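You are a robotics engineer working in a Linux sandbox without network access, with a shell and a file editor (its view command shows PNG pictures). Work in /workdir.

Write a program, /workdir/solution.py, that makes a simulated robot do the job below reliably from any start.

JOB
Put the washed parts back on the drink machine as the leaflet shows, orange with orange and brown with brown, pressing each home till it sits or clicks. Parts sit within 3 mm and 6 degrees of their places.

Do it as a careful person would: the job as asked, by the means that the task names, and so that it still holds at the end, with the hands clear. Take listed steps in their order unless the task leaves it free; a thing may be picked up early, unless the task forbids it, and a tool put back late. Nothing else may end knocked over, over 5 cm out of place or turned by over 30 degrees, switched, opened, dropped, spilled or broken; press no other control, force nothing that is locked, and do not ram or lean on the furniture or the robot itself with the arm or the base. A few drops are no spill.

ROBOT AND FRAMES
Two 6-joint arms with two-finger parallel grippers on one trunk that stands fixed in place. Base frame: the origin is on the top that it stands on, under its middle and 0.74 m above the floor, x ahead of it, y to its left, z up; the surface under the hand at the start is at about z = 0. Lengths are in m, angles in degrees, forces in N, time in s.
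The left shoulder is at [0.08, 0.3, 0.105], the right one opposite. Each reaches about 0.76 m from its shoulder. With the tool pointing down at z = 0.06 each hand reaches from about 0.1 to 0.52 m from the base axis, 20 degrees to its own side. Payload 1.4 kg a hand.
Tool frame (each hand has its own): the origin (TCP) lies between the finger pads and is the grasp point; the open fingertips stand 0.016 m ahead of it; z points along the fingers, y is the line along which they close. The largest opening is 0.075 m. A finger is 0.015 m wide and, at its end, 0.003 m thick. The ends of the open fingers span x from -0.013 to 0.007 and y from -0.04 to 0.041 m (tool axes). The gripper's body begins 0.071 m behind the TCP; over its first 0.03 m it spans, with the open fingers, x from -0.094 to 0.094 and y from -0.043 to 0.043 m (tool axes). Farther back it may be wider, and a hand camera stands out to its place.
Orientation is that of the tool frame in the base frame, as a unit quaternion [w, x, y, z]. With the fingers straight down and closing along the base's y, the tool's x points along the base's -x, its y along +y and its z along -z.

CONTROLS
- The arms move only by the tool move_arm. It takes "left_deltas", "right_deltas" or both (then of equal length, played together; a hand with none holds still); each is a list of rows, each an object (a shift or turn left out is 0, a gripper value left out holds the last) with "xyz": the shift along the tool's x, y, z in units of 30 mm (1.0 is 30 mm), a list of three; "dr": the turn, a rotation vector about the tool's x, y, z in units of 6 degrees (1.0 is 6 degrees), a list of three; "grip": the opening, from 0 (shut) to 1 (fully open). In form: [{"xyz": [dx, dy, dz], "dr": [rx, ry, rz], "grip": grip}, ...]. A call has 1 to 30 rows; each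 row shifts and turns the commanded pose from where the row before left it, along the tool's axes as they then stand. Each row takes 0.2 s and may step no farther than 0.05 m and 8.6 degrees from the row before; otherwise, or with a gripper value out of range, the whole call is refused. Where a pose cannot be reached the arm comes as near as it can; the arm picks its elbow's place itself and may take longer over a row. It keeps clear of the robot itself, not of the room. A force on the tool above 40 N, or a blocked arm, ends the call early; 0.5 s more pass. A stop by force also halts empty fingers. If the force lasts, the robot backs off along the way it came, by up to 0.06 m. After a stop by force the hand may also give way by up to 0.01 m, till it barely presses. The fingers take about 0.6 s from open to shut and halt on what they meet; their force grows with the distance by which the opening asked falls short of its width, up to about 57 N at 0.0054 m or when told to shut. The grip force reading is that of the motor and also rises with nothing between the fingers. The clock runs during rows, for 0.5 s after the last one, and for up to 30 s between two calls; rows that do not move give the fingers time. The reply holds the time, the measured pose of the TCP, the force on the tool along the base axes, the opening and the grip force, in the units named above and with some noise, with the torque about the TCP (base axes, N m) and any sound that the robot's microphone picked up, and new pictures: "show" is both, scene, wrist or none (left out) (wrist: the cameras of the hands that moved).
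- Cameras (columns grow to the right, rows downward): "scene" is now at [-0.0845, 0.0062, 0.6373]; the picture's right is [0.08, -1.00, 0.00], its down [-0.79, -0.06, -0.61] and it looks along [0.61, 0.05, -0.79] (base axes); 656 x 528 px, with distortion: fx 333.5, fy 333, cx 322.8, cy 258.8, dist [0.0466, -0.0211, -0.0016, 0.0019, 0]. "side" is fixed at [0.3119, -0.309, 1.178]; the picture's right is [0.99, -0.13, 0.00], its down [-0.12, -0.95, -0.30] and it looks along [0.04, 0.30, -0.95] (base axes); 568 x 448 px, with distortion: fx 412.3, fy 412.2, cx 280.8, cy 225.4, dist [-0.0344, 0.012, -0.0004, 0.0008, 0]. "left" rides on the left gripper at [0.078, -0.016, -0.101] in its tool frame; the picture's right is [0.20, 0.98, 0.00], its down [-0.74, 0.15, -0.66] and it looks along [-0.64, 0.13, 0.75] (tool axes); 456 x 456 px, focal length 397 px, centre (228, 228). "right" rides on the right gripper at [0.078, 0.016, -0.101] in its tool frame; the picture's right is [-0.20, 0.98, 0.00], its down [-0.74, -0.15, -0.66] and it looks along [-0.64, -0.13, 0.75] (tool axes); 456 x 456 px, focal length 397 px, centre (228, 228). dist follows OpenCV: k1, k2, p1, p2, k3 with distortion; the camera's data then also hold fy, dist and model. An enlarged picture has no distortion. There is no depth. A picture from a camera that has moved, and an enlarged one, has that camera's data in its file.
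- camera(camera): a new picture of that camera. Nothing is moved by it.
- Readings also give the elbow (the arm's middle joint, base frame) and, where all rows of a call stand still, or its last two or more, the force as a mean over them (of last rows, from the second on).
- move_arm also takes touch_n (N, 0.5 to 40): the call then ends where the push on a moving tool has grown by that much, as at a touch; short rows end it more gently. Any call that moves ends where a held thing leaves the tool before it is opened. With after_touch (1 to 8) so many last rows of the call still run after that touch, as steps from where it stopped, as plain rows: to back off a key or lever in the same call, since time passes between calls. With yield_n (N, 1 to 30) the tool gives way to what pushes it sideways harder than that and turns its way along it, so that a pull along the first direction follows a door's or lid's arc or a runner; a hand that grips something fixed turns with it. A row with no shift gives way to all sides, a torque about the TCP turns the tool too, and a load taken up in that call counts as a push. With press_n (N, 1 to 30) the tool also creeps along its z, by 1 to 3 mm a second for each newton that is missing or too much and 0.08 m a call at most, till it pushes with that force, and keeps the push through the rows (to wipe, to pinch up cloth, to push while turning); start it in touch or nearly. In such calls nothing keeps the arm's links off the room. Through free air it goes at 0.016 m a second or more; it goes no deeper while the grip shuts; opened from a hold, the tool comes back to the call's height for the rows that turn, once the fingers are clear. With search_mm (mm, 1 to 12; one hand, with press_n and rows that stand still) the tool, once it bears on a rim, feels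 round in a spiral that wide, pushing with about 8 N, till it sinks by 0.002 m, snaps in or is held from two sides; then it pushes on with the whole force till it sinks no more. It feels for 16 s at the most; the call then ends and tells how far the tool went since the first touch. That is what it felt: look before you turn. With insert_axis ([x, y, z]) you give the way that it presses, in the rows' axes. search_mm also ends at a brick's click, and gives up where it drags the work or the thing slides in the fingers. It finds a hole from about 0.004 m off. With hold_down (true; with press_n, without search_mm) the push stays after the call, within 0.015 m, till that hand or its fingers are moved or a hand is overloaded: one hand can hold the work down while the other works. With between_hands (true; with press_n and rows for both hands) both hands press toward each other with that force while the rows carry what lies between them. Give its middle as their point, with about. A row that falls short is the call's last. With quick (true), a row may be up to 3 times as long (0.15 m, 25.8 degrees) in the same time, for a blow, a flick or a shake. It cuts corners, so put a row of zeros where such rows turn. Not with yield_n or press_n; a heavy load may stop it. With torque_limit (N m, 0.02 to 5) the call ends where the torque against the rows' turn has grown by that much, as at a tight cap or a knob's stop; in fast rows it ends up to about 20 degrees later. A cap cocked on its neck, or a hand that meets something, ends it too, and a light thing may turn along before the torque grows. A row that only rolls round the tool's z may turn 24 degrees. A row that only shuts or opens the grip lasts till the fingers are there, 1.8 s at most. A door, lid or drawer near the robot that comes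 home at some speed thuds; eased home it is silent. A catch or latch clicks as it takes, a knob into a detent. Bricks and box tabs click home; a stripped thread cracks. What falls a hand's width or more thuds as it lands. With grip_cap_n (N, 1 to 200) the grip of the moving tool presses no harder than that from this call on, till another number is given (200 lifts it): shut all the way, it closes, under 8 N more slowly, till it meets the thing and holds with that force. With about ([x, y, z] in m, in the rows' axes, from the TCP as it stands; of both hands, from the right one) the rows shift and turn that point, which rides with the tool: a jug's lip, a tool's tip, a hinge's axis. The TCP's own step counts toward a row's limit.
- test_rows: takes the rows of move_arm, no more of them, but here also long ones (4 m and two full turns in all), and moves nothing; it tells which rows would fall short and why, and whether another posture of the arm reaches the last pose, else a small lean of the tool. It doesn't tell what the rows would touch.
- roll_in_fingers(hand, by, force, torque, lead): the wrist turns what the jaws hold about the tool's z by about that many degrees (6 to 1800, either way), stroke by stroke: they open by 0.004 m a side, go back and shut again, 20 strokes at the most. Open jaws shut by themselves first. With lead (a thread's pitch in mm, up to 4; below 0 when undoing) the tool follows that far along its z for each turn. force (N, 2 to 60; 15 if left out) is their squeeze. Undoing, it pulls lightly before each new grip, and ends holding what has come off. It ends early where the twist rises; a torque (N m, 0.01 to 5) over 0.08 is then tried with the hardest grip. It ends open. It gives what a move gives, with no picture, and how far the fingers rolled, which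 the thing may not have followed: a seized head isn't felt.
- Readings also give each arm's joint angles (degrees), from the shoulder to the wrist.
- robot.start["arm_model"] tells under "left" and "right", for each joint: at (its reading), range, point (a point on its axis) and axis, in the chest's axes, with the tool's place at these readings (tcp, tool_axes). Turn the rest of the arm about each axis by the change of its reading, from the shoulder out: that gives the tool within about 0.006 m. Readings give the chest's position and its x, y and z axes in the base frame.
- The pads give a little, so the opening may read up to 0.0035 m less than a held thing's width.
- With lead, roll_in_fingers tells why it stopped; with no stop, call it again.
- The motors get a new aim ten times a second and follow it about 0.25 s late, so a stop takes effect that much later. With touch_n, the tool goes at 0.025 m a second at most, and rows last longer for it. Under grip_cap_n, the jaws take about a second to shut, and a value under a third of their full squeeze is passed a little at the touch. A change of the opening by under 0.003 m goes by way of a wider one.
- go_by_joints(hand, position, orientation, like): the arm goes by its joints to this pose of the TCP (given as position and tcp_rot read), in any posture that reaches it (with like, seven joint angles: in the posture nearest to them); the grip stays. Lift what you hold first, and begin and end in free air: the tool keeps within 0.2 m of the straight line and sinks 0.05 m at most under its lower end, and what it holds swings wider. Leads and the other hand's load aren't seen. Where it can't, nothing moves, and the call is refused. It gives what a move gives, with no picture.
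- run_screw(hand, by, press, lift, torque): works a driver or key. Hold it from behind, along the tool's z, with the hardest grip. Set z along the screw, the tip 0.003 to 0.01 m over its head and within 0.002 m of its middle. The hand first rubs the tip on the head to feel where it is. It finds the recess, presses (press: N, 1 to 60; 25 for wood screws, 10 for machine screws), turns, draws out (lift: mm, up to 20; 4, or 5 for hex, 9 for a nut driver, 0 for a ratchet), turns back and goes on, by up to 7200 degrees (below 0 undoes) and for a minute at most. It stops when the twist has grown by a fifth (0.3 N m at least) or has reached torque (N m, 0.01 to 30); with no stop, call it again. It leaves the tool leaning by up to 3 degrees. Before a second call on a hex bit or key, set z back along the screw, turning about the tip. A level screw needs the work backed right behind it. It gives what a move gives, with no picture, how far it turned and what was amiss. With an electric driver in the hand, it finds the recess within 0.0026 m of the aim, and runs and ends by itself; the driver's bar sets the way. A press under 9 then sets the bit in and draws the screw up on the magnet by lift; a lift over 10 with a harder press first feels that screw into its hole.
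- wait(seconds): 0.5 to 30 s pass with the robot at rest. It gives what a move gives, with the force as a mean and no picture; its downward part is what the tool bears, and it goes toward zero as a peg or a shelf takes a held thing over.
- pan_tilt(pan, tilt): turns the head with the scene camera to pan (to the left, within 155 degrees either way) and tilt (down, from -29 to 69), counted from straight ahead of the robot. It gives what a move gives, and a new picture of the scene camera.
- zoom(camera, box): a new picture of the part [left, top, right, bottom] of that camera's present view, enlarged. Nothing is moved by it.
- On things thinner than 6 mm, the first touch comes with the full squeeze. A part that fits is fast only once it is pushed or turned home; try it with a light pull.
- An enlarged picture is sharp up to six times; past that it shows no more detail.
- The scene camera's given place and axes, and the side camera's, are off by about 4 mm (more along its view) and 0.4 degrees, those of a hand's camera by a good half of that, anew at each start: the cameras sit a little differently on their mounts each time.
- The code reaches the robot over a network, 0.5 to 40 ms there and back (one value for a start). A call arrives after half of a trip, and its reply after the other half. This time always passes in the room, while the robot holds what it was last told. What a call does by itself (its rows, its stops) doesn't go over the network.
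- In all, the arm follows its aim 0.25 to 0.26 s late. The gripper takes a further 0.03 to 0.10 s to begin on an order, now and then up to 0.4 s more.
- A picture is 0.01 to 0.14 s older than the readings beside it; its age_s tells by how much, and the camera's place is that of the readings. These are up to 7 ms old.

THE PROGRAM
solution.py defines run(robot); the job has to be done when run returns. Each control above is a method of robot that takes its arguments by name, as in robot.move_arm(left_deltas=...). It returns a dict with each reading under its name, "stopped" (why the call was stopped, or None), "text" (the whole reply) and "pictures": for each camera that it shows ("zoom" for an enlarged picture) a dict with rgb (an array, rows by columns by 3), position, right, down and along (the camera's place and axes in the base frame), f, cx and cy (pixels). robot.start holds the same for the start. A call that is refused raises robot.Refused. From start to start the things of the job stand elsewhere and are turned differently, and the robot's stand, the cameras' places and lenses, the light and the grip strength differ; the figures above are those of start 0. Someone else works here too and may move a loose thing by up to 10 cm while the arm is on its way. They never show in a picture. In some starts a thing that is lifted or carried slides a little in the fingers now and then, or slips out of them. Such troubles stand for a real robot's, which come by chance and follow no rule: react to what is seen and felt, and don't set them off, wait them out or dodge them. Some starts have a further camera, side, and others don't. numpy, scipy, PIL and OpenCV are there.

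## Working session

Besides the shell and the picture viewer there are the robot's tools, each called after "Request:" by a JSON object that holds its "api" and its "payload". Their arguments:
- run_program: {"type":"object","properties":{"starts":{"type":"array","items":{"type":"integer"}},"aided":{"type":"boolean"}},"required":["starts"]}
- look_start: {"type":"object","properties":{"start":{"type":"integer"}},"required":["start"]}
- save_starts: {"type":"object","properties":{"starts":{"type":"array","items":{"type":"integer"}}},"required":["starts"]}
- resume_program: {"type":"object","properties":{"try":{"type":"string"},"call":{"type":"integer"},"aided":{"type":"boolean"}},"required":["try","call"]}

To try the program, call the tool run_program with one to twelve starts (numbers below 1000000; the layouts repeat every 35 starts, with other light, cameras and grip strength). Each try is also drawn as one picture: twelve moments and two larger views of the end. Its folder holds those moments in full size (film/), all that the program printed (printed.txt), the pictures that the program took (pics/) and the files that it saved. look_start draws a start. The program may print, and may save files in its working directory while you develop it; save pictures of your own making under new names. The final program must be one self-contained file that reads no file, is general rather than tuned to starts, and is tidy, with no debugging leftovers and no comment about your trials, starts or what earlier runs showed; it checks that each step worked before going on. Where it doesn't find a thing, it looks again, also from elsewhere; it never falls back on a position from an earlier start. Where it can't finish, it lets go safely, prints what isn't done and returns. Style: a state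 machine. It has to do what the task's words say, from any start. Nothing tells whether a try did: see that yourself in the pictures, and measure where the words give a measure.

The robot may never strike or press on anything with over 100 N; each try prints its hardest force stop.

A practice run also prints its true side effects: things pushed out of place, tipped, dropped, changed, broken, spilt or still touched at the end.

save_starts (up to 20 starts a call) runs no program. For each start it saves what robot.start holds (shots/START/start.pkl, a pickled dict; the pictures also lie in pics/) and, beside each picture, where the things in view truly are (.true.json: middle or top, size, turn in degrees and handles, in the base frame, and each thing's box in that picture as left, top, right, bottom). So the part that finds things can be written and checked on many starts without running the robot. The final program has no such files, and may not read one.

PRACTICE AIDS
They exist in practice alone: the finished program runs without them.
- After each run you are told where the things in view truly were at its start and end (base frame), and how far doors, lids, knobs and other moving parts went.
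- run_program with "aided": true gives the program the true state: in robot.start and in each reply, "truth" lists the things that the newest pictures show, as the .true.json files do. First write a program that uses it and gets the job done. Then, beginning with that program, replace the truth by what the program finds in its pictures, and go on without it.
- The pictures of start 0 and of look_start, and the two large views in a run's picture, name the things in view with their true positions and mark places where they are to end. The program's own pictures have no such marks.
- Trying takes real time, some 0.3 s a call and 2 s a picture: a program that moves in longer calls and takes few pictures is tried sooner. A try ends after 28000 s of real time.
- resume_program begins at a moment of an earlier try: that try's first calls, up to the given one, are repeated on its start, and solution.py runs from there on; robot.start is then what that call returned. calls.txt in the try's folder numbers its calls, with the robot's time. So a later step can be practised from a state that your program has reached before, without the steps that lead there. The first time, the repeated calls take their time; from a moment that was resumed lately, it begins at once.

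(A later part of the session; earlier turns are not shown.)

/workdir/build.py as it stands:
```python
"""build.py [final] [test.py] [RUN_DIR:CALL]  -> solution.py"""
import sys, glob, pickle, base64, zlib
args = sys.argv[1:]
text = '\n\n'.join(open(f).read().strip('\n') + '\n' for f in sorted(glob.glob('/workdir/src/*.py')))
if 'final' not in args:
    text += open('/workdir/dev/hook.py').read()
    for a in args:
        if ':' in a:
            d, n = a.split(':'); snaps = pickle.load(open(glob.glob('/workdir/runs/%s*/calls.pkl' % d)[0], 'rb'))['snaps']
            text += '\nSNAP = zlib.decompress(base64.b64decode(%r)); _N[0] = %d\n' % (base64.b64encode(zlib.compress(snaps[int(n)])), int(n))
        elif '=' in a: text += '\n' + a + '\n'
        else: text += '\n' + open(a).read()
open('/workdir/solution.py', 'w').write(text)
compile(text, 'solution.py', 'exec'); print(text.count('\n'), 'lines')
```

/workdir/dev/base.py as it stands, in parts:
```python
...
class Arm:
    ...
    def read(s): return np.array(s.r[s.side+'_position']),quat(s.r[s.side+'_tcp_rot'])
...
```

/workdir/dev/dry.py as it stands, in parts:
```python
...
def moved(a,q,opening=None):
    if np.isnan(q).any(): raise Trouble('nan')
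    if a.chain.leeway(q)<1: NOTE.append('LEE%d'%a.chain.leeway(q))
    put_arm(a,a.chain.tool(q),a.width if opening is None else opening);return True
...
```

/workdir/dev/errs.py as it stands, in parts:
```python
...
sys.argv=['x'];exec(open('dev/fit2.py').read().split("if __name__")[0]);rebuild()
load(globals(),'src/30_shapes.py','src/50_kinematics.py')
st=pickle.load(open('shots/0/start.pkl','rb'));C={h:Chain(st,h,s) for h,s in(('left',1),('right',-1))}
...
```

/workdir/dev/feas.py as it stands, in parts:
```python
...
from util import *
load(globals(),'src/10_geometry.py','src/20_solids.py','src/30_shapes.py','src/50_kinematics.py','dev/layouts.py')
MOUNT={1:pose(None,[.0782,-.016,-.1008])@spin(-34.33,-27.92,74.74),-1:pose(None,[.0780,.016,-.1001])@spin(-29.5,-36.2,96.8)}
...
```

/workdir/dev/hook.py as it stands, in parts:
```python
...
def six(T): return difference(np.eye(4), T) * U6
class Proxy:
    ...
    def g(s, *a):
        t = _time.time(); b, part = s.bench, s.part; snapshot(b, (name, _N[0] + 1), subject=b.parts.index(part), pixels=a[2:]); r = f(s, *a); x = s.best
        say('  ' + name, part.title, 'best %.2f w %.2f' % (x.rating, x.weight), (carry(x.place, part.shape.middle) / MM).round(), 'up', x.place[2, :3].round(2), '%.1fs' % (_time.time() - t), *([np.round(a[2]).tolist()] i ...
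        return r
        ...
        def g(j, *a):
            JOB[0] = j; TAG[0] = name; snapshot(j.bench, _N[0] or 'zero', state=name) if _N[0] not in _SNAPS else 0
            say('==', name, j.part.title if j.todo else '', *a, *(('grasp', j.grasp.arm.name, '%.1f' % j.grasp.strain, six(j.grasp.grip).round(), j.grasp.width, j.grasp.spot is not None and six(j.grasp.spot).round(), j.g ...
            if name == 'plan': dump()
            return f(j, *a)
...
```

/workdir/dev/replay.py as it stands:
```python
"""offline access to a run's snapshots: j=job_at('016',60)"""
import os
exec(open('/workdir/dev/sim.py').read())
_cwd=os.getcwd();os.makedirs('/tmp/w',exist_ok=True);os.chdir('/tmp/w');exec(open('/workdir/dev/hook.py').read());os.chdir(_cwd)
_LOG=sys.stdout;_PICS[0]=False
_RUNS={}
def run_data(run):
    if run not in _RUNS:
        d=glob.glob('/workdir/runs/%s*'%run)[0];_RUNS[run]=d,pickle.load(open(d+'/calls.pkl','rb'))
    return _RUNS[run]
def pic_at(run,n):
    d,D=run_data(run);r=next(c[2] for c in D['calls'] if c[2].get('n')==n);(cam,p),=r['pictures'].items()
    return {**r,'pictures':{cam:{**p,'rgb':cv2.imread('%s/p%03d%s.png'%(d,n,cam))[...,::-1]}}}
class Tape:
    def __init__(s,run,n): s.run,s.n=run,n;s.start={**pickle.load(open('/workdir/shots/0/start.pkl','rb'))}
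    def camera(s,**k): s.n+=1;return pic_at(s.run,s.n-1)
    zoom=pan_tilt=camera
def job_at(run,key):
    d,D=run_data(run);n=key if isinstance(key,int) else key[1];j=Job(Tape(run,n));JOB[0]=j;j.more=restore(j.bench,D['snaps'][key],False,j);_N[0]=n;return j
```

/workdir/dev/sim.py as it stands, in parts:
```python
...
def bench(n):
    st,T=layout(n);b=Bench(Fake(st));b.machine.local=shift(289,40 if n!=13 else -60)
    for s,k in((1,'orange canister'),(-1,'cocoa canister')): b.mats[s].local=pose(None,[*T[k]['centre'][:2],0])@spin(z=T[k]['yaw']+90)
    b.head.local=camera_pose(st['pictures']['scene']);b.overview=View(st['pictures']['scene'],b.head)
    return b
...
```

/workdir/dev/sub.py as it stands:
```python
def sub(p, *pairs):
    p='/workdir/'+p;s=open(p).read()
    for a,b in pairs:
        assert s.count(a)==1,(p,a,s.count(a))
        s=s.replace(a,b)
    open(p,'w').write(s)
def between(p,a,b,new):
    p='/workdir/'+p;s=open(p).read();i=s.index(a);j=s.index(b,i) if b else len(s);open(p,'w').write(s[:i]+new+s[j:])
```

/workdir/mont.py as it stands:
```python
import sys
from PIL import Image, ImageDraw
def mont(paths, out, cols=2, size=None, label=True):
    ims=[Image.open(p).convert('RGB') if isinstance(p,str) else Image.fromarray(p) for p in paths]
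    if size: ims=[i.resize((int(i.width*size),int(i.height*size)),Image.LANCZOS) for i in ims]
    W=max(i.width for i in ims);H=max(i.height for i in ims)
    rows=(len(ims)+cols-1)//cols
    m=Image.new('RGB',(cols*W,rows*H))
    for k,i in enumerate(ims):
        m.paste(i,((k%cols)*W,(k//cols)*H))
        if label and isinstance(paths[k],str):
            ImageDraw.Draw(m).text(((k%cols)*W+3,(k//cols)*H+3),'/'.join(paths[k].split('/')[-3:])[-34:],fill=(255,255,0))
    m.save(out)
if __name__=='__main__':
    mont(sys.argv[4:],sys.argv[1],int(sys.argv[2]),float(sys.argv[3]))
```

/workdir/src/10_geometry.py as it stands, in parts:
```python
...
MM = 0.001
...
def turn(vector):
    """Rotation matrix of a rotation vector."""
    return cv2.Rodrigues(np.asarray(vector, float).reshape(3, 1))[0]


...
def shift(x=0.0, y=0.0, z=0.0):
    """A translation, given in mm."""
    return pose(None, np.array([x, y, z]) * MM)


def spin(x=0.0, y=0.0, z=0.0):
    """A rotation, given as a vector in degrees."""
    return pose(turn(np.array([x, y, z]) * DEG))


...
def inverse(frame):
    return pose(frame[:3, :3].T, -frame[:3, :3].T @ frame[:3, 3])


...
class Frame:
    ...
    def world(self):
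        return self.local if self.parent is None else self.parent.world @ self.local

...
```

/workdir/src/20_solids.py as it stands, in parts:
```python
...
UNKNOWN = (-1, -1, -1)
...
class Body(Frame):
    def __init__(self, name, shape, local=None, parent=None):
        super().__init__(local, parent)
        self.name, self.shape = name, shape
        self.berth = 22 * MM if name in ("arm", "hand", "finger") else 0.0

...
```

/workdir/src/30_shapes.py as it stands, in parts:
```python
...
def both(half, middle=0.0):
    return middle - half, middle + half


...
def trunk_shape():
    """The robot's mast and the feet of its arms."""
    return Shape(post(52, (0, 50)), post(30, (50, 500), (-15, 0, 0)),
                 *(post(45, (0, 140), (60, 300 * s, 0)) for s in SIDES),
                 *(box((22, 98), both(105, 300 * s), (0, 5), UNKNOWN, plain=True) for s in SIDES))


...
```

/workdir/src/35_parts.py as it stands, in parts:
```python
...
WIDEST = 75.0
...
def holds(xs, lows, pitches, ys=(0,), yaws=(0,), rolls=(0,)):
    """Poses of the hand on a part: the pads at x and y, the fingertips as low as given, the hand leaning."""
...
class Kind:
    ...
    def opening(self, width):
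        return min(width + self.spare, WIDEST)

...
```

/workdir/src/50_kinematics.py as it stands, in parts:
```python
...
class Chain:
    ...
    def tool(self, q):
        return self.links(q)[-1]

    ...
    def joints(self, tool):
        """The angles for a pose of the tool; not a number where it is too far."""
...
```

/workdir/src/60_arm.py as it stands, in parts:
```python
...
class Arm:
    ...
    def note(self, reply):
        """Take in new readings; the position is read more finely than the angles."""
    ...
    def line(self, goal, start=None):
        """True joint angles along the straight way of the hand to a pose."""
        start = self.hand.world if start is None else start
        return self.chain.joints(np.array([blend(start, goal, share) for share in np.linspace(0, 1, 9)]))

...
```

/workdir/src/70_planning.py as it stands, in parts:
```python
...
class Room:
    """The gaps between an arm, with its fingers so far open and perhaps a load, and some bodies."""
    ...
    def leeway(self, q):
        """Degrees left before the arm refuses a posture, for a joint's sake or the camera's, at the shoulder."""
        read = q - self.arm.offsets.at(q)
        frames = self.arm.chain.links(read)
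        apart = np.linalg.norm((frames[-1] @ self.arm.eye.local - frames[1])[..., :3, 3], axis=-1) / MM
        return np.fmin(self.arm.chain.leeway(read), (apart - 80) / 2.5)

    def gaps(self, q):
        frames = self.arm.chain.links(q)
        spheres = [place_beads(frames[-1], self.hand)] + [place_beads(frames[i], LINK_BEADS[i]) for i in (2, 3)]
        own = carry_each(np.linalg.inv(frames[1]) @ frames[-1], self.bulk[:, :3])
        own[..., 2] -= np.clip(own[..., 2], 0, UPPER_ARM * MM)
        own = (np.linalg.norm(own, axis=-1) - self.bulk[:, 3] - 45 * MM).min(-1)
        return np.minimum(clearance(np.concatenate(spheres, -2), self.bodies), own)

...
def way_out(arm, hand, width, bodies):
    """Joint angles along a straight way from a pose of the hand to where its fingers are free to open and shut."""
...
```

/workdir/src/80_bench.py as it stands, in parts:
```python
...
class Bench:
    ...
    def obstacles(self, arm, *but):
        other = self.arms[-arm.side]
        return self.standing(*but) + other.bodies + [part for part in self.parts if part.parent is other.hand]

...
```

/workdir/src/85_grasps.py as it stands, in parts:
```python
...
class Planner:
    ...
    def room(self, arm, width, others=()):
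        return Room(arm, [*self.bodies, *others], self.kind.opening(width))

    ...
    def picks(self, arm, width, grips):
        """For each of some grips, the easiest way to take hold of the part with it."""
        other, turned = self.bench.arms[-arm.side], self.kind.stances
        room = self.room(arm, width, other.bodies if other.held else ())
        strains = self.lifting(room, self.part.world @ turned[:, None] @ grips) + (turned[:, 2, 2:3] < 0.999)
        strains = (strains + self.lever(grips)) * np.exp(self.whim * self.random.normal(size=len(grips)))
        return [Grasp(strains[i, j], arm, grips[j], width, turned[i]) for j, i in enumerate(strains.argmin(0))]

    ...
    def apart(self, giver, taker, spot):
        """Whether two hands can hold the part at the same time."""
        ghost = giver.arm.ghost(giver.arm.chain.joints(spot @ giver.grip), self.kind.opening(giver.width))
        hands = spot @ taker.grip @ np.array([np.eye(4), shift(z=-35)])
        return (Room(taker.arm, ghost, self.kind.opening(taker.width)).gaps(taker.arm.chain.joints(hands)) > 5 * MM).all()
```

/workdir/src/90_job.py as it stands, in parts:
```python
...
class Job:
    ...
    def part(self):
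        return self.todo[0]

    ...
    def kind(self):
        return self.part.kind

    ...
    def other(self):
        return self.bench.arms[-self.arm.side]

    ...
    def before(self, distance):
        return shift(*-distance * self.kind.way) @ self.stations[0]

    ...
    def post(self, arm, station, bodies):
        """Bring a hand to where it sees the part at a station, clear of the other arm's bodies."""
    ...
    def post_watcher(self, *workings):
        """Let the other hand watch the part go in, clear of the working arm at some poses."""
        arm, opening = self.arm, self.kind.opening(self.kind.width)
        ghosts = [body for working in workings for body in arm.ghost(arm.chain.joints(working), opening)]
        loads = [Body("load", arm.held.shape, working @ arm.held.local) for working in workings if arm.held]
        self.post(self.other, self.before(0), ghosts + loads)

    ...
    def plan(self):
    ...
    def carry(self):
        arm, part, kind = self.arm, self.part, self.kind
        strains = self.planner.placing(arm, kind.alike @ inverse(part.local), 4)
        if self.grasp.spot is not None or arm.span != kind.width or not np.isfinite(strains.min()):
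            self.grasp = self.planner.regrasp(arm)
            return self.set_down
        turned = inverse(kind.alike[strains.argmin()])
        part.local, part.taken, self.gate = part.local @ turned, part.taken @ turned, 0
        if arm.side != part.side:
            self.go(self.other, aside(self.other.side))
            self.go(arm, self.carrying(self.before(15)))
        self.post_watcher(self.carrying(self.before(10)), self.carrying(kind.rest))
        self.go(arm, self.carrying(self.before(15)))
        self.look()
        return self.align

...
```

```bash
cd /workdir; cat > /tmp/d.py <<'E'
exec(open('/workdir/dev/replay.py').read())
run='026_start13';j=job_at(run,1839);b=j.bench;p=j.part;a=j.arm;g=j.grasp;grip=g.turn@g.grip
print(a.name,six(g.turn),six(grip),[x.name for x in b.obstacles(a)].count('panel'))
w=way_out(a,p.world@grip,15,b.obstacles(a));print(six(inverse(p.world@grip)@a.chain.tool(w[-1])))
j=job_at(run,('look',1841));b=j.bench;p=j.part;a=j.arm;print(six(inverse(p.world)@a.hand.world))
d,D=run_data(run)
for n in (1840,1842,1843):
    r=next(c[2] for c in D['calls'] if c[2].get('n')==n);a.note(r);print(n,six(inverse(p.world)@a.hand.world))
E
python3 /tmp/d.py; python3 mont.py pics/m.png 2 0.9 runs/026_start13/v1841.jpg runs/026_start13/v1847.jpg
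```

```text
right [0. 0. 0. 0. 0. 0.] [ 80.83   0.    56.8    0.   170.     0.  ] 1
[ 12.31  -2.81 -47.6    0.    -0.    -0.  ]
[-84.33  15.27  55.81  -1.72 119.29  -6.05]
1840 [-84.22  15.35  55.93  -1.75 119.26  -6.05]
1842 [-84.41  12.1   55.49  -3.94 119.12  -4.59]
1843 [-84.45  10.79  55.16  -3.64 119.23  -5.15]
```

View /workdir/pics/m.png

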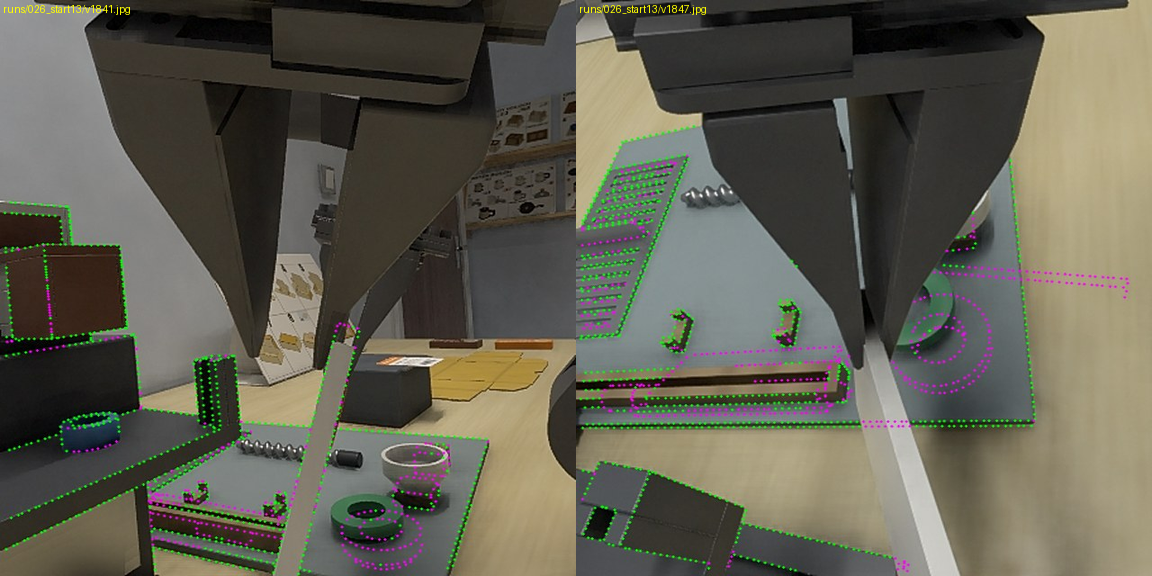

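```bash
cd /workdir; cat > /tmp/d.py <<'E'
exec(open('/workdir/dev/replay.py').read())
run='026_start13';j=job_at(run,1839);b=j.bench;p=j.part;j.plan();a=j.arm;g=j.grasp;grip=g.turn@g.grip
print(a.name,six(g.turn),six(grip),g.strain)
arm=a;hand=p.world@grip;width=15;bodies=b.obstacles(a)
steps = np.array(list(product((0, 15, 30, 45, 60), (0, 20, 40, 65), (0, 20), (0, 8))))
lines = np.array([arm.line(shift(-back, 0, up) @ hand @ shift(z=-out) @ spin(y=-pitch), hand) for up, out, back, pitch in steps])
for nm,bb in(('all',bodies),('part',[p]),('other',j.other.bodies),('machine',[b.machine]),('trunk',[b.fixtures[2]])):
    now, wide, *narrow = (Room(arm, bb, opening) for opening in (width, WIDEST, 50, 25, 0))
    able = now.leeway(lines).min(1) > min(now.leeway(lines[0, 0]) - 0.5, 2)
    L=lines[able];along = now.gaps(L[:, [1, 2, 4, 6]]).min(1) / MM
    clear = np.min([wide.gaps(L[:, -1]) + 5 * MM, *(room.gaps(L[:, -1]) for room in narrow)], 0) / MM
    print(nm,able.sum(),[(tuple(s.tolist()),round(x),round(y)) for s,x,y in list(zip(steps[able],along,clear))[::5]][:10])
E
python3 /tmp/d.py
```

```text
left [ 0.  0.  0. -6.  0.  0.] [-82.56   5.56  52.9   -3.63 119.87  -6.28] 5.198665526324324
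all 80 [((0, 0, 0, 0), 0, -2), ((0, 20, 0, 8), -6, -11), ((0, 40, 20, 0), -24, -35), ((0, 65, 20, 8), -43, -55), ((15, 20, 0, 0), -2, -3), ((15, 40, 0, 8), -15, -23), ((15, 65, 20, 0), -35, -49), ((30, 0, 20, 8), -15, -21), ((30, 40, 0, 0), -8, -14), ((30, 65, 0, 8), -26, -34)]
part 80 [((0, 0, 0, 0), 0, -2), ((0, 20, 0, 8), 0, -1), ((0, 40, 20, 0), 2, 14), ((0, 65, 20, 8), 2, 32), ((15, 20, 0, 0), -2, 9), ((15, 40, 0, 8), -1, 20), ((15, 65, 20, 0), 1, 36), ((30, 0, 20, 8), 1, 16), ((30, 40, 0, 0), -2, 31), ((30, 65, 0, 8), -1, 36)]
other 80 [((0, 0, 0, 0), 7, 7), ((0, 20, 0, 8), 10, 36), ((0, 40, 20, 0), 11, 36), ((0, 65, 20, 8), 15, 36), ((15, 20, 0, 0), 9, 32), ((15, 40, 0, 8), 12, 36), ((15, 65, 20, 0), 15, 36), ((30, 0, 20, 8), 10, 30), ((30, 40, 0, 0), 13, 36), ((30, 65, 0, 8), 15, 36)]
machine 80 [((0, 0, 0, 0), 36, 36), ((0, 20, 0, 8), 36, 36), ((0, 40, 20, 0), 36, 36), ((0, 65, 20, 8), 36, 36), ((15, 20, 0, 0), 36, 36), ((15, 40, 0, 8), 36, 36), ((15, 65, 20, 0), 36, 36), ((30, 0, 20, 8), 36, 36), ((30, 40, 0, 0), 36, 36), ((30, 65, 0, 8), 36, 36)]
trunk 80 [((0, 0, 0, 0), 6, 6), ((0, 20, 0, 8), -6, -11), ((0, 40, 20, 0), -24, -35), ((0, 65, 20, 8), -43, -55), ((15, 20, 0, 0), 0, -3), ((15, 40, 0, 8), -15, -23), ((15, 65, 20, 0), -35, -49), ((30, 0, 20, 8), -15, -21), ((30, 40, 0, 0), -8, -14), ((30, 65, 0, 8), -26, -34)]
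```

```bash
cd /workdir; cat > /tmp/e.py <<'E'
exec(open('/workdir/dev/sub.py').read())
sub('src/20_solids.py',('''self.berth = 22 * MM if name in ("arm", "hand", "finger") else 0.0''','''self.berth = {"arm": 22, "hand": 22, "finger": 22, "trunk": 10}.get(name, 0) * MM'''))
sub('src/30_shapes.py',("both(105, 300 * s), (0, 5), UNKNOWN","both(105, 300 * s), (0, 55), UNKNOWN"))
sub('src/85_grasps.py',
 ('''        other, turned = self.bench.arms[-arm.side], self.kind.stances
        room = self.room(arm, width, other.bodies if other.held else ())
''','''        other = self.bench.arms[-arm.side]
        turned, others = (self.kind.alike, other.bodies) if other.held else (self.kind.stances, ())
        room = self.room(arm, width, others)
'''),
 ('''"""Whether two hands can hold the part at the same time."""''','''"""Whether a hand can come to take the part that the other holds."""'''),
 ("(Room(taker.arm, ghost, self.kind.opening(taker.width)).gaps(","(self.room(taker.arm, taker.width, ghost).gaps("))
sub('src/90_job.py',
 ("self.post(self.other, self.before(0), ghosts + loads)","self.post(self.other, self.before(0), arm.bodies + ghosts + loads)"),
 ("        if arm.side != part.side:\n","        if arm.side != part.side or arm.side * (part.middle - self.bench.machine.middle)[1] < 100 * MM:\n"))
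E
python3 /tmp/e.py; python3 build.py; cat dev/dry.py | head -60; (python3 dev/dry.py 13 > /tmp/d13.txt 2>&1 &); python3 dev/dry.py 14 2>&1 | tail -30; sleep 20; cat /tmp/d13.txt | tail -30
```

```text
2594 lines
"""dry run of the whole job with a perfect robot: planning only"""
import os;os.environ['OMP_NUM_THREADS']=os.environ['OPENBLAS_NUM_THREADS']='1'
exec(open('/workdir/dev/sim.py').read())
NOTE=[];ROWS=[0]
def moved(a,q,opening=None):
    if np.isnan(q).any(): raise Trouble('nan')
    if a.chain.leeway(q)<1: NOTE.append('LEE%d'%a.chain.leeway(q))
    put_arm(a,a.chain.tool(q),a.width if opening is None else opening);return True
def travel(a,path,pace=30,opening=None,**k): ROWS[0]+=len(a.paced(path,pace))+6;return moved(a,path[-1],opening)
Arm.travel=travel
Arm.feel=lambda a,goals: moved(a,a.chain.joints(goals[-1]))
Arm.approach=Arm.push=lambda a,goal,*x,**k: moved(a,a.chain.joints(goal))
Arm.ease=lambda a: True
def grip(a,o):
    a.shut=o==0;moved(a,a.q,o or (J.grasp.width if STATE.__name__=='pick' else J.kind.width*bool(J.kind.wiggles)))
Arm.grip=grip
Bench.look=Bench.sight=Bench.find_fingers=lambda *a,**k: 1.0
Bench.survey=Bench.remember=lambda b,*a: None
Bench.missing=lambda b,p: []
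Arm.clicked=property(lambda a:True,lambda a,v:None)
_route=Room.route
def route(s,g):
    t=time.time();r=_route(s,g);t=time.time()-t
    if t>2: NOTE.append('%s:%s:%.0fs'%(J.todo and J.part.title,STATE.__name__,t))
    return r
Room.route=route
if os.path.exists('/workdir/dev/dry_more.py'): exec(open('/workdir/dev/dry_more.py').read())
for n in map(int,sys.argv[1:]):
    b=bench(n);J=Job(b.robot);J.bench=b;J.todo=list(b.parts);STATE=J.rise;NOTE.clear();t0=time.time();ROWS[0]=0
    while STATE:
        try:
            if STATE.__name__=='set_down': NOTE.append(('hand:' if J.grasp.handed else 'stage:')+J.part.title)
            t1=time.time();name=STATE.__name__;STATE=STATE()
            if name=='plan' and (time.time()-t1>6 or J.grasp.strain>14): NOTE.append('plan %s %.0fs s%.0f'%(J.part.title,time.time()-t1,J.grasp.strain))
        except Trouble as e:
            NOTE.append('FAIL %s %s: %s'%(J.todo and J.part.title,STATE.__name__,e))
            if not J.todo: break
            p=J.todo.pop(0);p.parent=b.machine;p.local=p.home;STATE=J.plan if J.todo else None
            for s,a in b.arms.items(): a.held=None;put_arm(a,aside(s))
    print(n,'%.0fs'%(time.time()-t0),'travel %.0fs'%(ROWS[0]*.2),NOTE,flush=True)
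14 19s travel 92s ['FAIL pan pick: it is not where it was', 'FAIL grille pick: it is not where it was', 'FAIL left nozzle pick: it is not where it was', 'FAIL right nozzle pick: it is not where it was', 'FAIL left funnel pick: it is not where it was', 'FAIL right funnel pick: it is not where it was', 'FAIL left trap pick: it is not where it was', 'FAIL right trap pick: it is not where it was', 'FAIL left canister pick: it is not where it was', 'FAIL right canister pick: it is not where it was', 'FAIL left auger pick: it is not where it was', 'FAIL right auger pick: it is not where it was', 'FAIL left chute pick: it is not where it was', 'FAIL right chute pick: it is not where it was', 'FAIL left lid pick: it is not where it was', 'FAIL right lid pick: it is not where it was', 'FAIL panel pick: it is not where it was']
13 24s travel 91s ['FAIL pan pick: it is not where it was', 'FAIL grille pick: it is not where it was', 'FAIL left nozzle pick: it is not where it was', 'FAIL right nozzle pick: it is not where it was', 'FAIL left funnel pick: it is not where it was', 'FAIL right funnel pick: it is not where it was', 'FAIL left trap pick: it is not where it was', 'FAIL right trap pick: it is not where it was', 'FAIL left canister pick: it is not where it was', 'FAIL right canister pick: it is not where it was', 'FAIL left auger pick: it is not where it was', 'FAIL right auger pick: it is not where it was', 'FAIL left chute pick: it is not where it was', 'FAIL right chute pick: it is not where it was', 'FAIL left lid pick: it is not where it was', 'FAIL right lid pick: it is not where it was', 'FAIL panel pick: it is not where it was']
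```

```bash
cd /workdir; cat dev/dry_more.py; cat > /tmp/e.py <<'E'
exec(open('/workdir/dev/sub.py').read())
sub('dev/dry.py',("J.kind.wiggles","J.kind.nudges"),("Bench.look=Bench.sight=","Arm.coax=lambda a,goal,*x: moved(a,a.chain.joints(goal))\nBench.look="),("J.bench=b;","J.bench=b;b.sights=__import__('collections').defaultdict(lambda:1.0);"))
E
python3 /tmp/e.py; (python3 dev/dry.py 13 0 6 > /tmp/d13.txt 2>&1 &); python3 dev/dry.py 14 16 19 2>&1 | tail -30; sleep 30; cat /tmp/d13.txt | tail -30
```

```text
_r2=Room.route
def route2(s,g):
    try: return _r2(s,g)
    except Trouble:
        ends=np.array([s.arm.q,g]);who=[]
        for q in ends:
            d={}
            for x in s.bodies:
                r=Room(s.arm,[x],s.arm.width,s.arm.held);L=s.arm.chain.links(q);d[x.name]=min(d.get(x.name,99),round(float(clearance(np.concatenate([place_beads(L[-1],r.hand)]+[place_beads(L[i],LINK_BEADS[i]) for i in(2,3)]),[x]))/MM))
            d['own']=round(float(Room(s.arm,[],s.arm.width,s.arm.held).gaps(q))/MM);who.append({k:v for k,v in d.items() if v<25})
        print('   ',J.part.title,STATE.__name__,s.arm.name,(ends/DEG).round().tolist(),s.leeway(ends),who,'other',six(J.bench.arms[-s.arm.side].hand.world).round()[:3]);raise
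Room.route=route2

_post=Job.post
def post2(j,arm,st,bodies):
    _post(j,arm,st,bodies);r=Room(arm,j.bench.standing()+bodies,0);l,g=r.leeway(arm.q),r.gaps(arm.q)/MM
    if l<5 or g<12: NOTE.append('post %s l%.0f g%.0f'%(j.part.title,l,g))
Job.post=post2
14 58s travel 418s ['stage:grille', 'grille:set_down:5s', 'grille:carry:3s', 'stage:right chute', 'panel:carry:2s']
16 61s travel 419s ['pan:carry:3s', 'stage:grille', 'grille:set_down:4s', 'grille:carry:3s', 'stage:right chute']
19 72s travel 418s ['pan:carry:3s', 'stage:grille', 'grille:set_down:4s', 'grille:carry:3s', 'plan right chute 6s s7', 'stage:right chute', 'panel:carry:2s']
13 74s travel 466s ['pan:carry:2s', 'stage:grille', 'grille:set_down:4s', 'stage:left chute', 'stage:left lid', 'plan panel 10s s11', 'hand:panel']
0 45s travel 396s ['stage:grille', 'grille:set_down:4s']
6 71s travel 418s ['pan:carry:2s', 'stage:grille', 'grille:set_down:4s', 'grille:carry:3s', 'plan right chute 6s s7', 'stage:right chute']
```

```bash
cd /workdir; cp -r src old/src_ctx11b; python3 build.py SKIP=1; df -h /workdir | tail -1; free -m
```

```text
2596 lines
/dev/vda        252G   13G   69G  16% /
               total        used        free      shared  buff/cache   available
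Mem:            3984         345        3692          13         142        3639
Swap:              0           0           0
```

Request:
{"api": "run_program", "payload": {"starts": [35,41,43,45,48,49,51,54], "aided": true}}

```text
start 35: the program ran to its end; ended at 1306 s after 763 calls; force stops 0; side effects: none; picture: runs/027_start35/film.png
truly, at the start (base frame, m): mixing funnel middle [0.246, 0.306, 0.028], turned -90.0 degrees; steam trap middle [0.25, 0.223, 0.016], turned -90.0 degrees; auger middle [0.385, 0.242, 0.023], turned -90.0 degrees; mixing funnel middle [0.298, -0.243, 0.028], turned -90.0 degrees; steam trap middle [0.302, -0.16, 0.016], turned -90.0 degrees; auger middle [0.437, -0.18, 0.023], turned -90.0 degrees; drip pan middle [0.526, 0.306, 0.017], turned -90.0 degrees; drip grille middle [0.578, -0.274, 0.019], turned -90.0 degrees; front panel middle [0.462, -0.139, 0.036], turned 0.0 degrees; outlet nozzle middle [0.246, 0.373, 0.025], turned -90.0 degrees; orange canister middle [0.386, 0.315, 0.048], turned -90.0 degrees; powder chute middle [0.248, 0.446, 0.03], turned -90.0 degrees; canister lid middle [0.391, 0.412, 0.019], turned -90.0 degrees; outlet nozzle middle [0.298, -0.31, 0.025], turned -90.0 degrees; cocoa canister middle [0.438, -0.253, 0.048], turned -90.0 degrees; powder chute middle [0.3, -0.383, 0.03], turned -90.0 degrees
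truly, at the end (base frame, m): mixing funnel middle [0.289, 0.09, 0.148], turned -31.0 degrees; steam trap middle [0.29, 0.09, 0.168], turned -30.0 degrees; auger middle [0.365, 0.09, 0.195], turned -91.0 degrees; mixing funnel middle [0.289, -0.01, 0.148], turned -165.0 degrees; steam trap middle [0.288, -0.01, 0.168], turned -165.0 degrees; auger middle [0.365, -0.01, 0.195], turned -90.0 degrees; drip pan middle [0.278, 0.041, 0.017], turned -90.0 degrees; drip grille middle [0.277, 0.041, 0.03], turned -90.0 degrees; front panel middle [0.251, 0.04, 0.153], turned -90.0 degrees; outlet nozzle middle [0.289, 0.09, 0.121], turned 165.0 degrees; orange canister middle [0.375, 0.09, 0.212], turned -90.0 degrees; powder chute middle [0.305, 0.09, 0.202], turned -90.0 degrees; canister lid middle [0.39, 0.09, 0.258], turned -90.0 degrees; cocoa canister middle [0.375, -0.01, 0.212], turned -90.0 degrees; powder chute middle [0.305, -0.01, 0.202], turned -90.0 degrees; canister lid middle [0.39, -0.01, 0.258], turned -90.0 degrees

start 41: the program ran to its end; ended at 1293 s after 754 calls; force stops 0; side effects: none; picture: runs/027_start41/film.png
truly, at the start (base frame, m): mixing funnel middle [0.262, 0.3, 0.028], turned -91.0 degrees; steam trap middle [0.265, 0.217, 0.016], turned -91.0 degrees; auger middle [0.401, 0.234, 0.023], turned -91.0 degrees; mixing funnel middle [0.281, -0.23, 0.028], turned -94.0 degrees; steam trap middle [0.291, -0.148, 0.016], turned -94.0 degrees; auger middle [0.425, -0.176, 0.023], turned -94.0 degrees; drip pan middle [0.542, 0.296, 0.017], turned -91.0 degrees; drip grille middle [0.558, -0.28, 0.019], turned -94.0 degrees; front panel middle [0.452, -0.138, 0.036], turned -4.0 degrees; outlet nozzle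 middle [0.264, 0.367, 0.025], turned -91.0 degrees; orange canister middle [0.402, 0.307, 0.048], turned -91.0 degrees; powder chute middle [0.267, 0.44, 0.03], turned -91.0 degrees; canister lid middle [0.409, 0.404, 0.019], turned -91.0 degrees; outlet nozzle middle [0.277, -0.297, 0.025], turned -94.0 degrees; cocoa canister middle [0.42, -0.249, 0.048], turned -94.0 degrees; powder chute middle [0.274, -0.37, 0.03], turned -94.0 degrees
truly, at the end (base frame, m): mixing funnel middle [0.289, 0.09, 0.148], turned -30.0 degrees; steam trap middle [0.289, 0.089, 0.168], turned -30.0 degrees; auger middle [0.365, 0.09, 0.195], turned -91.0 degrees; mixing funnel middle [0.289, -0.01, 0.148], turned -165.0 degrees; steam trap middle [0.288, -0.011, 0.168], turned -165.0 degrees; auger middle [0.365, -0.01, 0.196], turned -90.0 degrees; drip pan middle [0.277, 0.04, 0.017], turned -90.0 degrees; drip grille middle [0.56, -0.276, 0.019], turned -94.0 degrees; front panel middle [0.251, 0.04, 0.153], turned -90.0 degrees; outlet nozzle middle [0.289, 0.09, 0.121], turned 165.0 degrees; orange canister middle [0.375, 0.09, 0.212], turned -90.0 degrees; powder chute middle [0.305, 0.09, 0.202], turned -90.0 degrees; canister lid middle [0.389, 0.09, 0.258], turned -90.0 degrees; outlet nozzle middle [0.289, -0.01, 0.121], turned -150.0 degrees; cocoa canister middle [0.375, -0.01, 0.212], turned -90.0 degrees; powder chute middle [0.305, -0.01, 0.202], turned -90.0 degrees
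Not done: grille (no grip reaches it), left nozzle, right nozzle, left funnel, right funnel, left trap, right trap, left canister, right canister, left auger, right auger, left chute, right chute, left lid, right lid, panel

start 43: the program ran to its end; ended at 1326 s after 807 calls; force stops 0; side effects: none; picture: runs/027_start43/film.png
truly, at the start (base frame, m): mixing funnel middle [0.286, 0.291, 0.028], turned -90.0 degrees; steam trap middle [0.29, 0.208, 0.016], turned -90.0 degrees; auger middle [0.425, 0.228, 0.023], turned -90.0 degrees; mixing funnel middle [0.205, -0.246, 0.028], turned -90.0 degrees; steam trap middle [0.21, -0.163, 0.016], turned -90.0 degrees; auger middle [0.345, -0.184, 0.023], turned -90.0 degrees; drip pan middle [0.566, 0.292, 0.017], turned -90.0 degrees; drip grille middle [0.485, -0.279, 0.019], turned -90.0 degrees; front panel middle [0.37, -0.144, 0.036], turned 0.0 degrees; outlet nozzle middle [0.286, 0.358, 0.025], turned -90.0 degrees; orange canister middle [0.423, 0.302, 0.048], turned -90.0 degrees; powder chute middle [0.288, 0.431, 0.03], turned -90.0 degrees; canister lid middle [0.431, 0.398, 0.019], turned -90.0 degrees; outlet nozzle middle [0.204, -0.313, 0.025], turned -90.0 degrees; cocoa canister middle [0.345, -0.257, 0.048], turned -90.0 degrees; powder chute middle [0.206, -0.386, 0.03], turned -90.0 degrees
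truly, at the end (base frame, m): mixing funnel middle [0.289, 0.09, 0.148], turned -30.0 degrees; steam trap middle [0.289, 0.088, 0.168], turned -30.0 degrees; auger middle [0.365, 0.089, 0.196], turned -90.0 degrees; mixing funnel middle [0.289, -0.01, 0.149], turned -44.0 degrees; steam trap middle [0.289, -0.01, 0.169], turned -29.0 degrees; auger middle [0.365, -0.01, 0.195], turned -89.0 degrees; drip pan middle [0.278, 0.04, 0.017], turned -90.0 degrees; drip grille middle [0.277, 0.04, 0.03], turned -90.0 degrees; front panel middle [0.251, 0.04, 0.153], turned -90.0 degrees; outlet nozzle middle [0.289, 0.09, 0.121], turned 165.0 degrees; orange canister middle [0.375, 0.09, 0.212], turned -90.0 degrees; powder chute middle [0.305, 0.09, 0.202], turned -90.0 degrees; canister lid middle [0.39, 0.09, 0.258], turned -90.0 degrees; outlet nozzle middle [0.289, -0.01, 0.122], turned 1.0 degrees; cocoa canister middle [0.375, -0.01, 0.212], turned -90.0 degrees; powder chute middle [0.305, -0.01, 0.202], turned -90.0 degrees

start 45: the program ran to its end; ended at 1331 s after 778 calls; force stops 0; side effects: none; picture: runs/027_start45/film.png
truly, at the start (base frame, m): mixing funnel middle [0.29, 0.303, 0.028], turned -92.0 degrees; steam trap middle [0.293, 0.22, 0.016], turned -92.0 degrees; auger middle [0.429, 0.237, 0.023], turned -92.0 degrees; mixing funnel middle [0.191, -0.231, 0.028], turned -90.0 degrees; steam trap middle [0.196, -0.148, 0.016], turned -90.0 degrees; auger middle [0.331, -0.168, 0.023], turned -90.0 degrees; drip pan middle [0.57, 0.298, 0.017], turned -92.0 degrees; drip grille middle [0.471, -0.262, 0.019], turned -90.0 degrees; front panel middle [0.356, -0.127, 0.036], turned 0.0 degrees; outlet nozzle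 middle [0.292, 0.37, 0.025], turned -92.0 degrees; orange canister middle [0.431, 0.31, 0.048], turned -92.0 degrees; powder chute middle [0.296, 0.443, 0.03], turned -92.0 degrees; canister lid middle [0.438, 0.406, 0.019], turned -92.0 degrees; outlet nozzle middle [0.191, -0.298, 0.025], turned -90.0 degrees; cocoa canister middle [0.331, -0.241, 0.048], turned -90.0 degrees; powder chute middle [0.193, -0.371, 0.03], turned -90.0 degrees
truly, at the end (base frame, m): mixing funnel middle [0.289, 0.09, 0.148], turned -45.0 degrees; steam trap middle [0.289, 0.09, 0.168], turned -30.0 degrees; mixing funnel middle [0.289, -0.01, 0.148], turned -30.0 degrees; steam trap middle [0.288, -0.009, 0.168], turned -30.0 degrees; auger middle [0.365, -0.01, 0.195], turned -90.0 degrees; drip pan middle [0.278, 0.041, 0.017], turned -90.0 degrees; drip grille middle [0.277, 0.041, 0.03], turned -90.0 degrees; front panel middle [0.251, 0.04, 0.153], turned -90.0 degrees; outlet nozzle middle [0.289, 0.09, 0.121], turned 165.0 degrees; orange canister middle [0.375, 0.09, 0.212], turned -90.0 degrees; powder chute middle [0.305, 0.09, 0.202], turned -90.0 degrees; canister lid middle [0.39, 0.09, 0.258], turned -90.0 degrees; outlet nozzle middle [0.289, -0.01, 0.121], turned -151.0 degrees; cocoa canister middle [0.375, -0.01, 0.212], turned -90.0 degrees; powder chute middle [0.305, -0.01, 0.202], turned -90.0 degrees; canister lid middle [0.39, -0.01, 0.258], turned -90.0 degrees

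start 48: the program ran to its end; ended at 1965 s after 1272 calls; force stops 0; side effects: none; picture: runs/027_start48/film.png
truly, at the start (base frame, m): mixing funnel middle [0.26, 0.188, 0.028], turned -90.0 degrees; steam trap middle [0.265, 0.105, 0.016], turned -90.0 degrees; auger middle [0.4, 0.125, 0.023], turned -90.0 degrees; mixing funnel middle [0.223, -0.362, 0.028], turned -82.0 degrees; steam trap middle [0.217, -0.279, 0.016], turned -82.0 degrees; auger middle [0.353, -0.28, 0.023], turned -82.0 degrees; drip pan middle [0.54, 0.19, 0.017], turned -90.0 degrees; drip grille middle [0.505, -0.355, 0.019], turned -82.0 degrees; front panel middle [0.373, -0.237, 0.036], turned 8.0 degrees; outlet nozzle middle [0.26, 0.255, 0.025], turned -90.0 degrees; orange canister middle [0.4, 0.198, 0.048], turned -90.0 degrees; powder chute middle [0.262, 0.328, 0.03], turned -90.0 degrees; canister lid middle [0.405, 0.295, 0.019], turned -90.0 degrees; outlet nozzle middle [0.233, -0.428, 0.025], turned -82.0 degrees; cocoa canister middle [0.364, -0.353, 0.048], turned -82.0 degrees; powder chute middle [0.245, -0.501, 0.03], turned -82.0 degrees
truly, at the end (base frame, m): mixing funnel middle [0.289, -0.01, 0.148], turned -12.0 degrees; steam trap middle [0.289, -0.009, 0.168], turned -13.0 degrees; auger middle [0.366, -0.01, 0.195], turned -90.0 degrees; mixing funnel middle [0.289, -0.11, 0.148], turned 30.0 degrees; steam trap middle [0.29, -0.11, 0.168], turned -123.0 degrees; auger middle [0.365, -0.11, 0.196], turned -90.0 degrees; drip pan middle [0.552, 0.21, 0.017], turned -89.0 degrees; drip grille middle [0.505, -0.355, 0.019], turned -82.0 degrees; front panel middle [0.251, -0.06, 0.153], turned -90.0 degrees; outlet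 nozzle middle [0.289, -0.01, 0.121], turned -21.0 degrees; orange canister middle [0.375, -0.01, 0.212], turned -90.0 degrees; powder chute middle [0.305, -0.01, 0.202], turned -90.0 degrees; canister lid middle [0.39, -0.01, 0.258], turned -90.0 degrees; outlet nozzle middle [0.289, -0.11, 0.121], turned 30.0 degrees; cocoa canister middle [0.375, -0.11, 0.212], turned -90.0 degrees; powder chute middle [0.305, -0.11, 0.202], turned -91.0 degrees
Not done: pan (it does not go in), grille, left nozzle, right nozzle, left funnel, right funnel, left trap, right trap, left canister, right canister, left auger, right auger, left chute, right chute, left lid, right lid, panel

start 49: the program ran to its end; ended at 1401 s after 826 calls; force stops 0; side effects: none; picture: runs/027_start49/film.png
truly, at the start (base frame, m): mixing funnel middle [0.219, 0.306, 0.028], turned -92.0 degrees; steam trap middle [0.221, 0.223, 0.016], turned -92.0 degrees; auger middle [0.357, 0.238, 0.023], turned -92.0 degrees; mixing funnel middle [0.242, -0.212, 0.028], turned -90.0 degrees; steam trap middle [0.247, -0.129, 0.016], turned -90.0 degrees; auger middle [0.382, -0.148, 0.023], turned -90.0 degrees; drip pan middle [0.499, 0.298, 0.017], turned -92.0 degrees; drip grille middle [0.523, -0.242, 0.019], turned -90.0 degrees; front panel middle [0.407, -0.108, 0.036], turned 0.0 degrees; outlet nozzle middle [0.222, 0.373, 0.025], turned -92.0 degrees; orange canister middle [0.359, 0.311, 0.048], turned -92.0 degrees; powder chute middle [0.226, 0.446, 0.03], turned -92.0 degrees; canister lid middle [0.368, 0.408, 0.019], turned -92.0 degrees; outlet nozzle middle [0.243, -0.279, 0.025], turned -90.0 degrees; cocoa canister middle [0.382, -0.221, 0.048],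 turned -90.0 degrees; powder chute middle [0.245, -0.352, 0.03], turned -90.0 degrees
truly, at the end (base frame, m): mixing funnel middle [0.289, 0.09, 0.148], turned 180.0 degrees; steam trap middle [0.29, 0.089, 0.168], turned -30.0 degrees; auger middle [0.364, 0.089, 0.195], turned -89.0 degrees; mixing funnel middle [0.289, -0.01, 0.148], turned -165.0 degrees; steam trap middle [0.29, -0.011, 0.168], turned -165.0 degrees; auger middle [0.365, -0.01, 0.196], turned -90.0 degrees; drip pan middle [0.278, 0.04, 0.017], turned -90.0 degrees; drip grille middle [0.278, 0.04, 0.03], turned -90.0 degrees; front panel middle [0.251, 0.04, 0.153], turned -90.0 degrees; outlet nozzle middle [0.289, 0.09, 0.121], turned 165.0 degrees; orange canister middle [0.375, 0.09, 0.212], turned -90.0 degrees; powder chute middle [0.305, 0.089, 0.202], turned -89.0 degrees; canister lid middle [0.39, 0.09, 0.258], turned -90.0 degrees; outlet nozzle middle [0.289, -0.01, 0.121], turned -151.0 degrees; cocoa canister middle [0.375, -0.01, 0.212], turned -90.0 degrees; powder chute middle [0.305, -0.01, 0.202], turned -90.0 degrees

start 51: the program ran to its end; ended at 1750 s after 949 calls; force stops 0; side effects: none; picture: runs/027_start51/film.png
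truly, at the start (base frame, m): mixing funnel middle [0.249, 0.296, 0.028], turned -91.0 degrees; steam trap middle [0.252, 0.213, 0.016], turned -91.0 degrees; auger middle [0.387, 0.23, 0.023], turned -91.0 degrees; mixing funnel middle [0.295, -0.223, 0.028], turned -94.0 degrees; steam trap middle [0.306, -0.141, 0.016], turned -94.0 degrees; auger middle [0.439, -0.171, 0.023], turned -94.0 degrees; drip pan middle [0.529, 0.291, 0.017], turned -91.0 degrees; drip grille middle [0.572, -0.276, 0.019], turned -94.0 degrees; front panel middle [0.467, -0.133, 0.036], turned -4.0 degrees; outlet nozzle middle [0.25, 0.363, 0.025], turned -91.0 degrees; orange canister middle [0.389, 0.303, 0.048], turned -91.0 degrees; powder chute middle [0.254, 0.436, 0.03], turned -91.0 degrees; canister lid middle [0.396, 0.4, 0.019], turned -91.0 degrees; outlet nozzle middle [0.29, -0.29, 0.025], turned -94.0 degrees; cocoa canister middle [0.434, -0.244, 0.048], turned -94.0 degrees; powder chute middle [0.286, -0.363, 0.03], turned -94.0 degrees
truly, at the end (base frame, m): mixing funnel middle [0.289, 0.09, 0.148], turned -15.0 degrees; steam trap middle [0.289, 0.09, 0.168], turned -30.0 degrees; auger middle [0.365, 0.09, 0.196], turned -91.0 degrees; mixing funnel middle [0.289, -0.01, 0.148], turned -165.0 degrees; steam trap middle [0.289, -0.01, 0.168], turned -165.0 degrees; auger middle [0.365, -0.01, 0.195], turned -89.0 degrees; drip pan middle [0.278, 0.04, 0.017], turned -90.0 degrees; drip grille middle [0.277, 0.039, 0.03], turned 90.0 degrees; front panel middle [0.251, 0.04, 0.153], turned -90.0 degrees; outlet nozzle middle [0.289, 0.09, 0.121], turned 165.0 degrees; orange canister middle [0.375, 0.09, 0.212], turned -90.0 degrees; powder chute middle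 [0.305, 0.09, 0.202], turned -90.0 degrees; canister lid middle [0.39, 0.09, 0.258], turned -90.0 degrees; outlet nozzle middle [0.289, -0.01, 0.121], turned -151.0 degrees; cocoa canister middle [0.375, -0.01, 0.212], turned -90.0 degrees; powder chute middle [0.305, -0.01, 0.202], turned -90.0 degrees

start 54: the program ran to its end; ended at 1357 s after 787 calls; force stops 0; side effects: none; picture: runs/027_start54/film.png
truly, at the start (base frame, m): mixing funnel middle [0.301, 0.296, 0.028], turned -90.0 degrees; steam trap middle [0.307, 0.213, 0.016], turned -90.0 degrees; auger middle [0.442, 0.234, 0.023], turned -90.0 degrees; mixing funnel middle [0.249, -0.235, 0.028], turned -91.0 degrees; steam trap middle [0.256, -0.152, 0.016], turned -91.0 degrees; auger middle [0.391, -0.175, 0.023], turned -91.0 degrees; drip pan middle [0.581, 0.3, 0.017], turned -90.0 degrees; drip grille middle [0.529, -0.273, 0.019], turned -91.0 degrees; front panel middle [0.417, -0.135, 0.036], turned -1.0 degrees; outlet nozzle middle [0.301, 0.363, 0.025], turned -90.0 degrees; orange canister middle [0.441, 0.307, 0.048], turned -90.0 degrees; powder chute middle [0.302, 0.436, 0.03], turned -90.0 degrees; canister lid middle [0.446, 0.404, 0.019], turned -90.0 degrees; outlet nozzle middle [0.248, -0.301, 0.025], turned -91.0 degrees; cocoa canister middle [0.389, -0.248, 0.048], turned -91.0 degrees; powder chute middle [0.248, -0.375, 0.03], turned -91.0 degrees
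truly, at the end (base frame, m): mixing funnel middle [0.289, 0.09, 0.148], turned -30.0 degrees; steam trap middle [0.288, 0.089, 0.168], turned -30.0 degrees; mixing funnel middle [0.289, -0.01, 0.148], turned -165.0 degrees; steam trap middle [0.289, -0.011, 0.168], turned -165.0 degrees; auger middle [0.365, -0.01, 0.196], turned -90.0 degrees; drip pan middle [0.278, 0.041, 0.017], turned -90.0 degrees; drip grille middle [0.277, 0.042, 0.03], turned -90.0 degrees; front panel middle [0.251, 0.04, 0.153], turned -90.0 degrees; outlet nozzle middle [0.289, 0.09, 0.121], turned 165.0 degrees; orange canister middle [0.375, 0.09, 0.212], turned -90.0 degrees; powder chute middle [0.305, 0.09, 0.202], turned -90.0 degrees; canister lid middle [0.39, 0.09, 0.258], turned -90.0 degrees; outlet nozzle middle [0.289, -0.01, 0.121], turned -151.0 degrees; cocoa canister middle [0.375, -0.01, 0.212], turned -90.0 degrees; powder chute middle [0.305, -0.01, 0.202], turned -90.0 degrees; canister lid middle [0.39, -0.01, 0.258], turned -90.0 degrees
```

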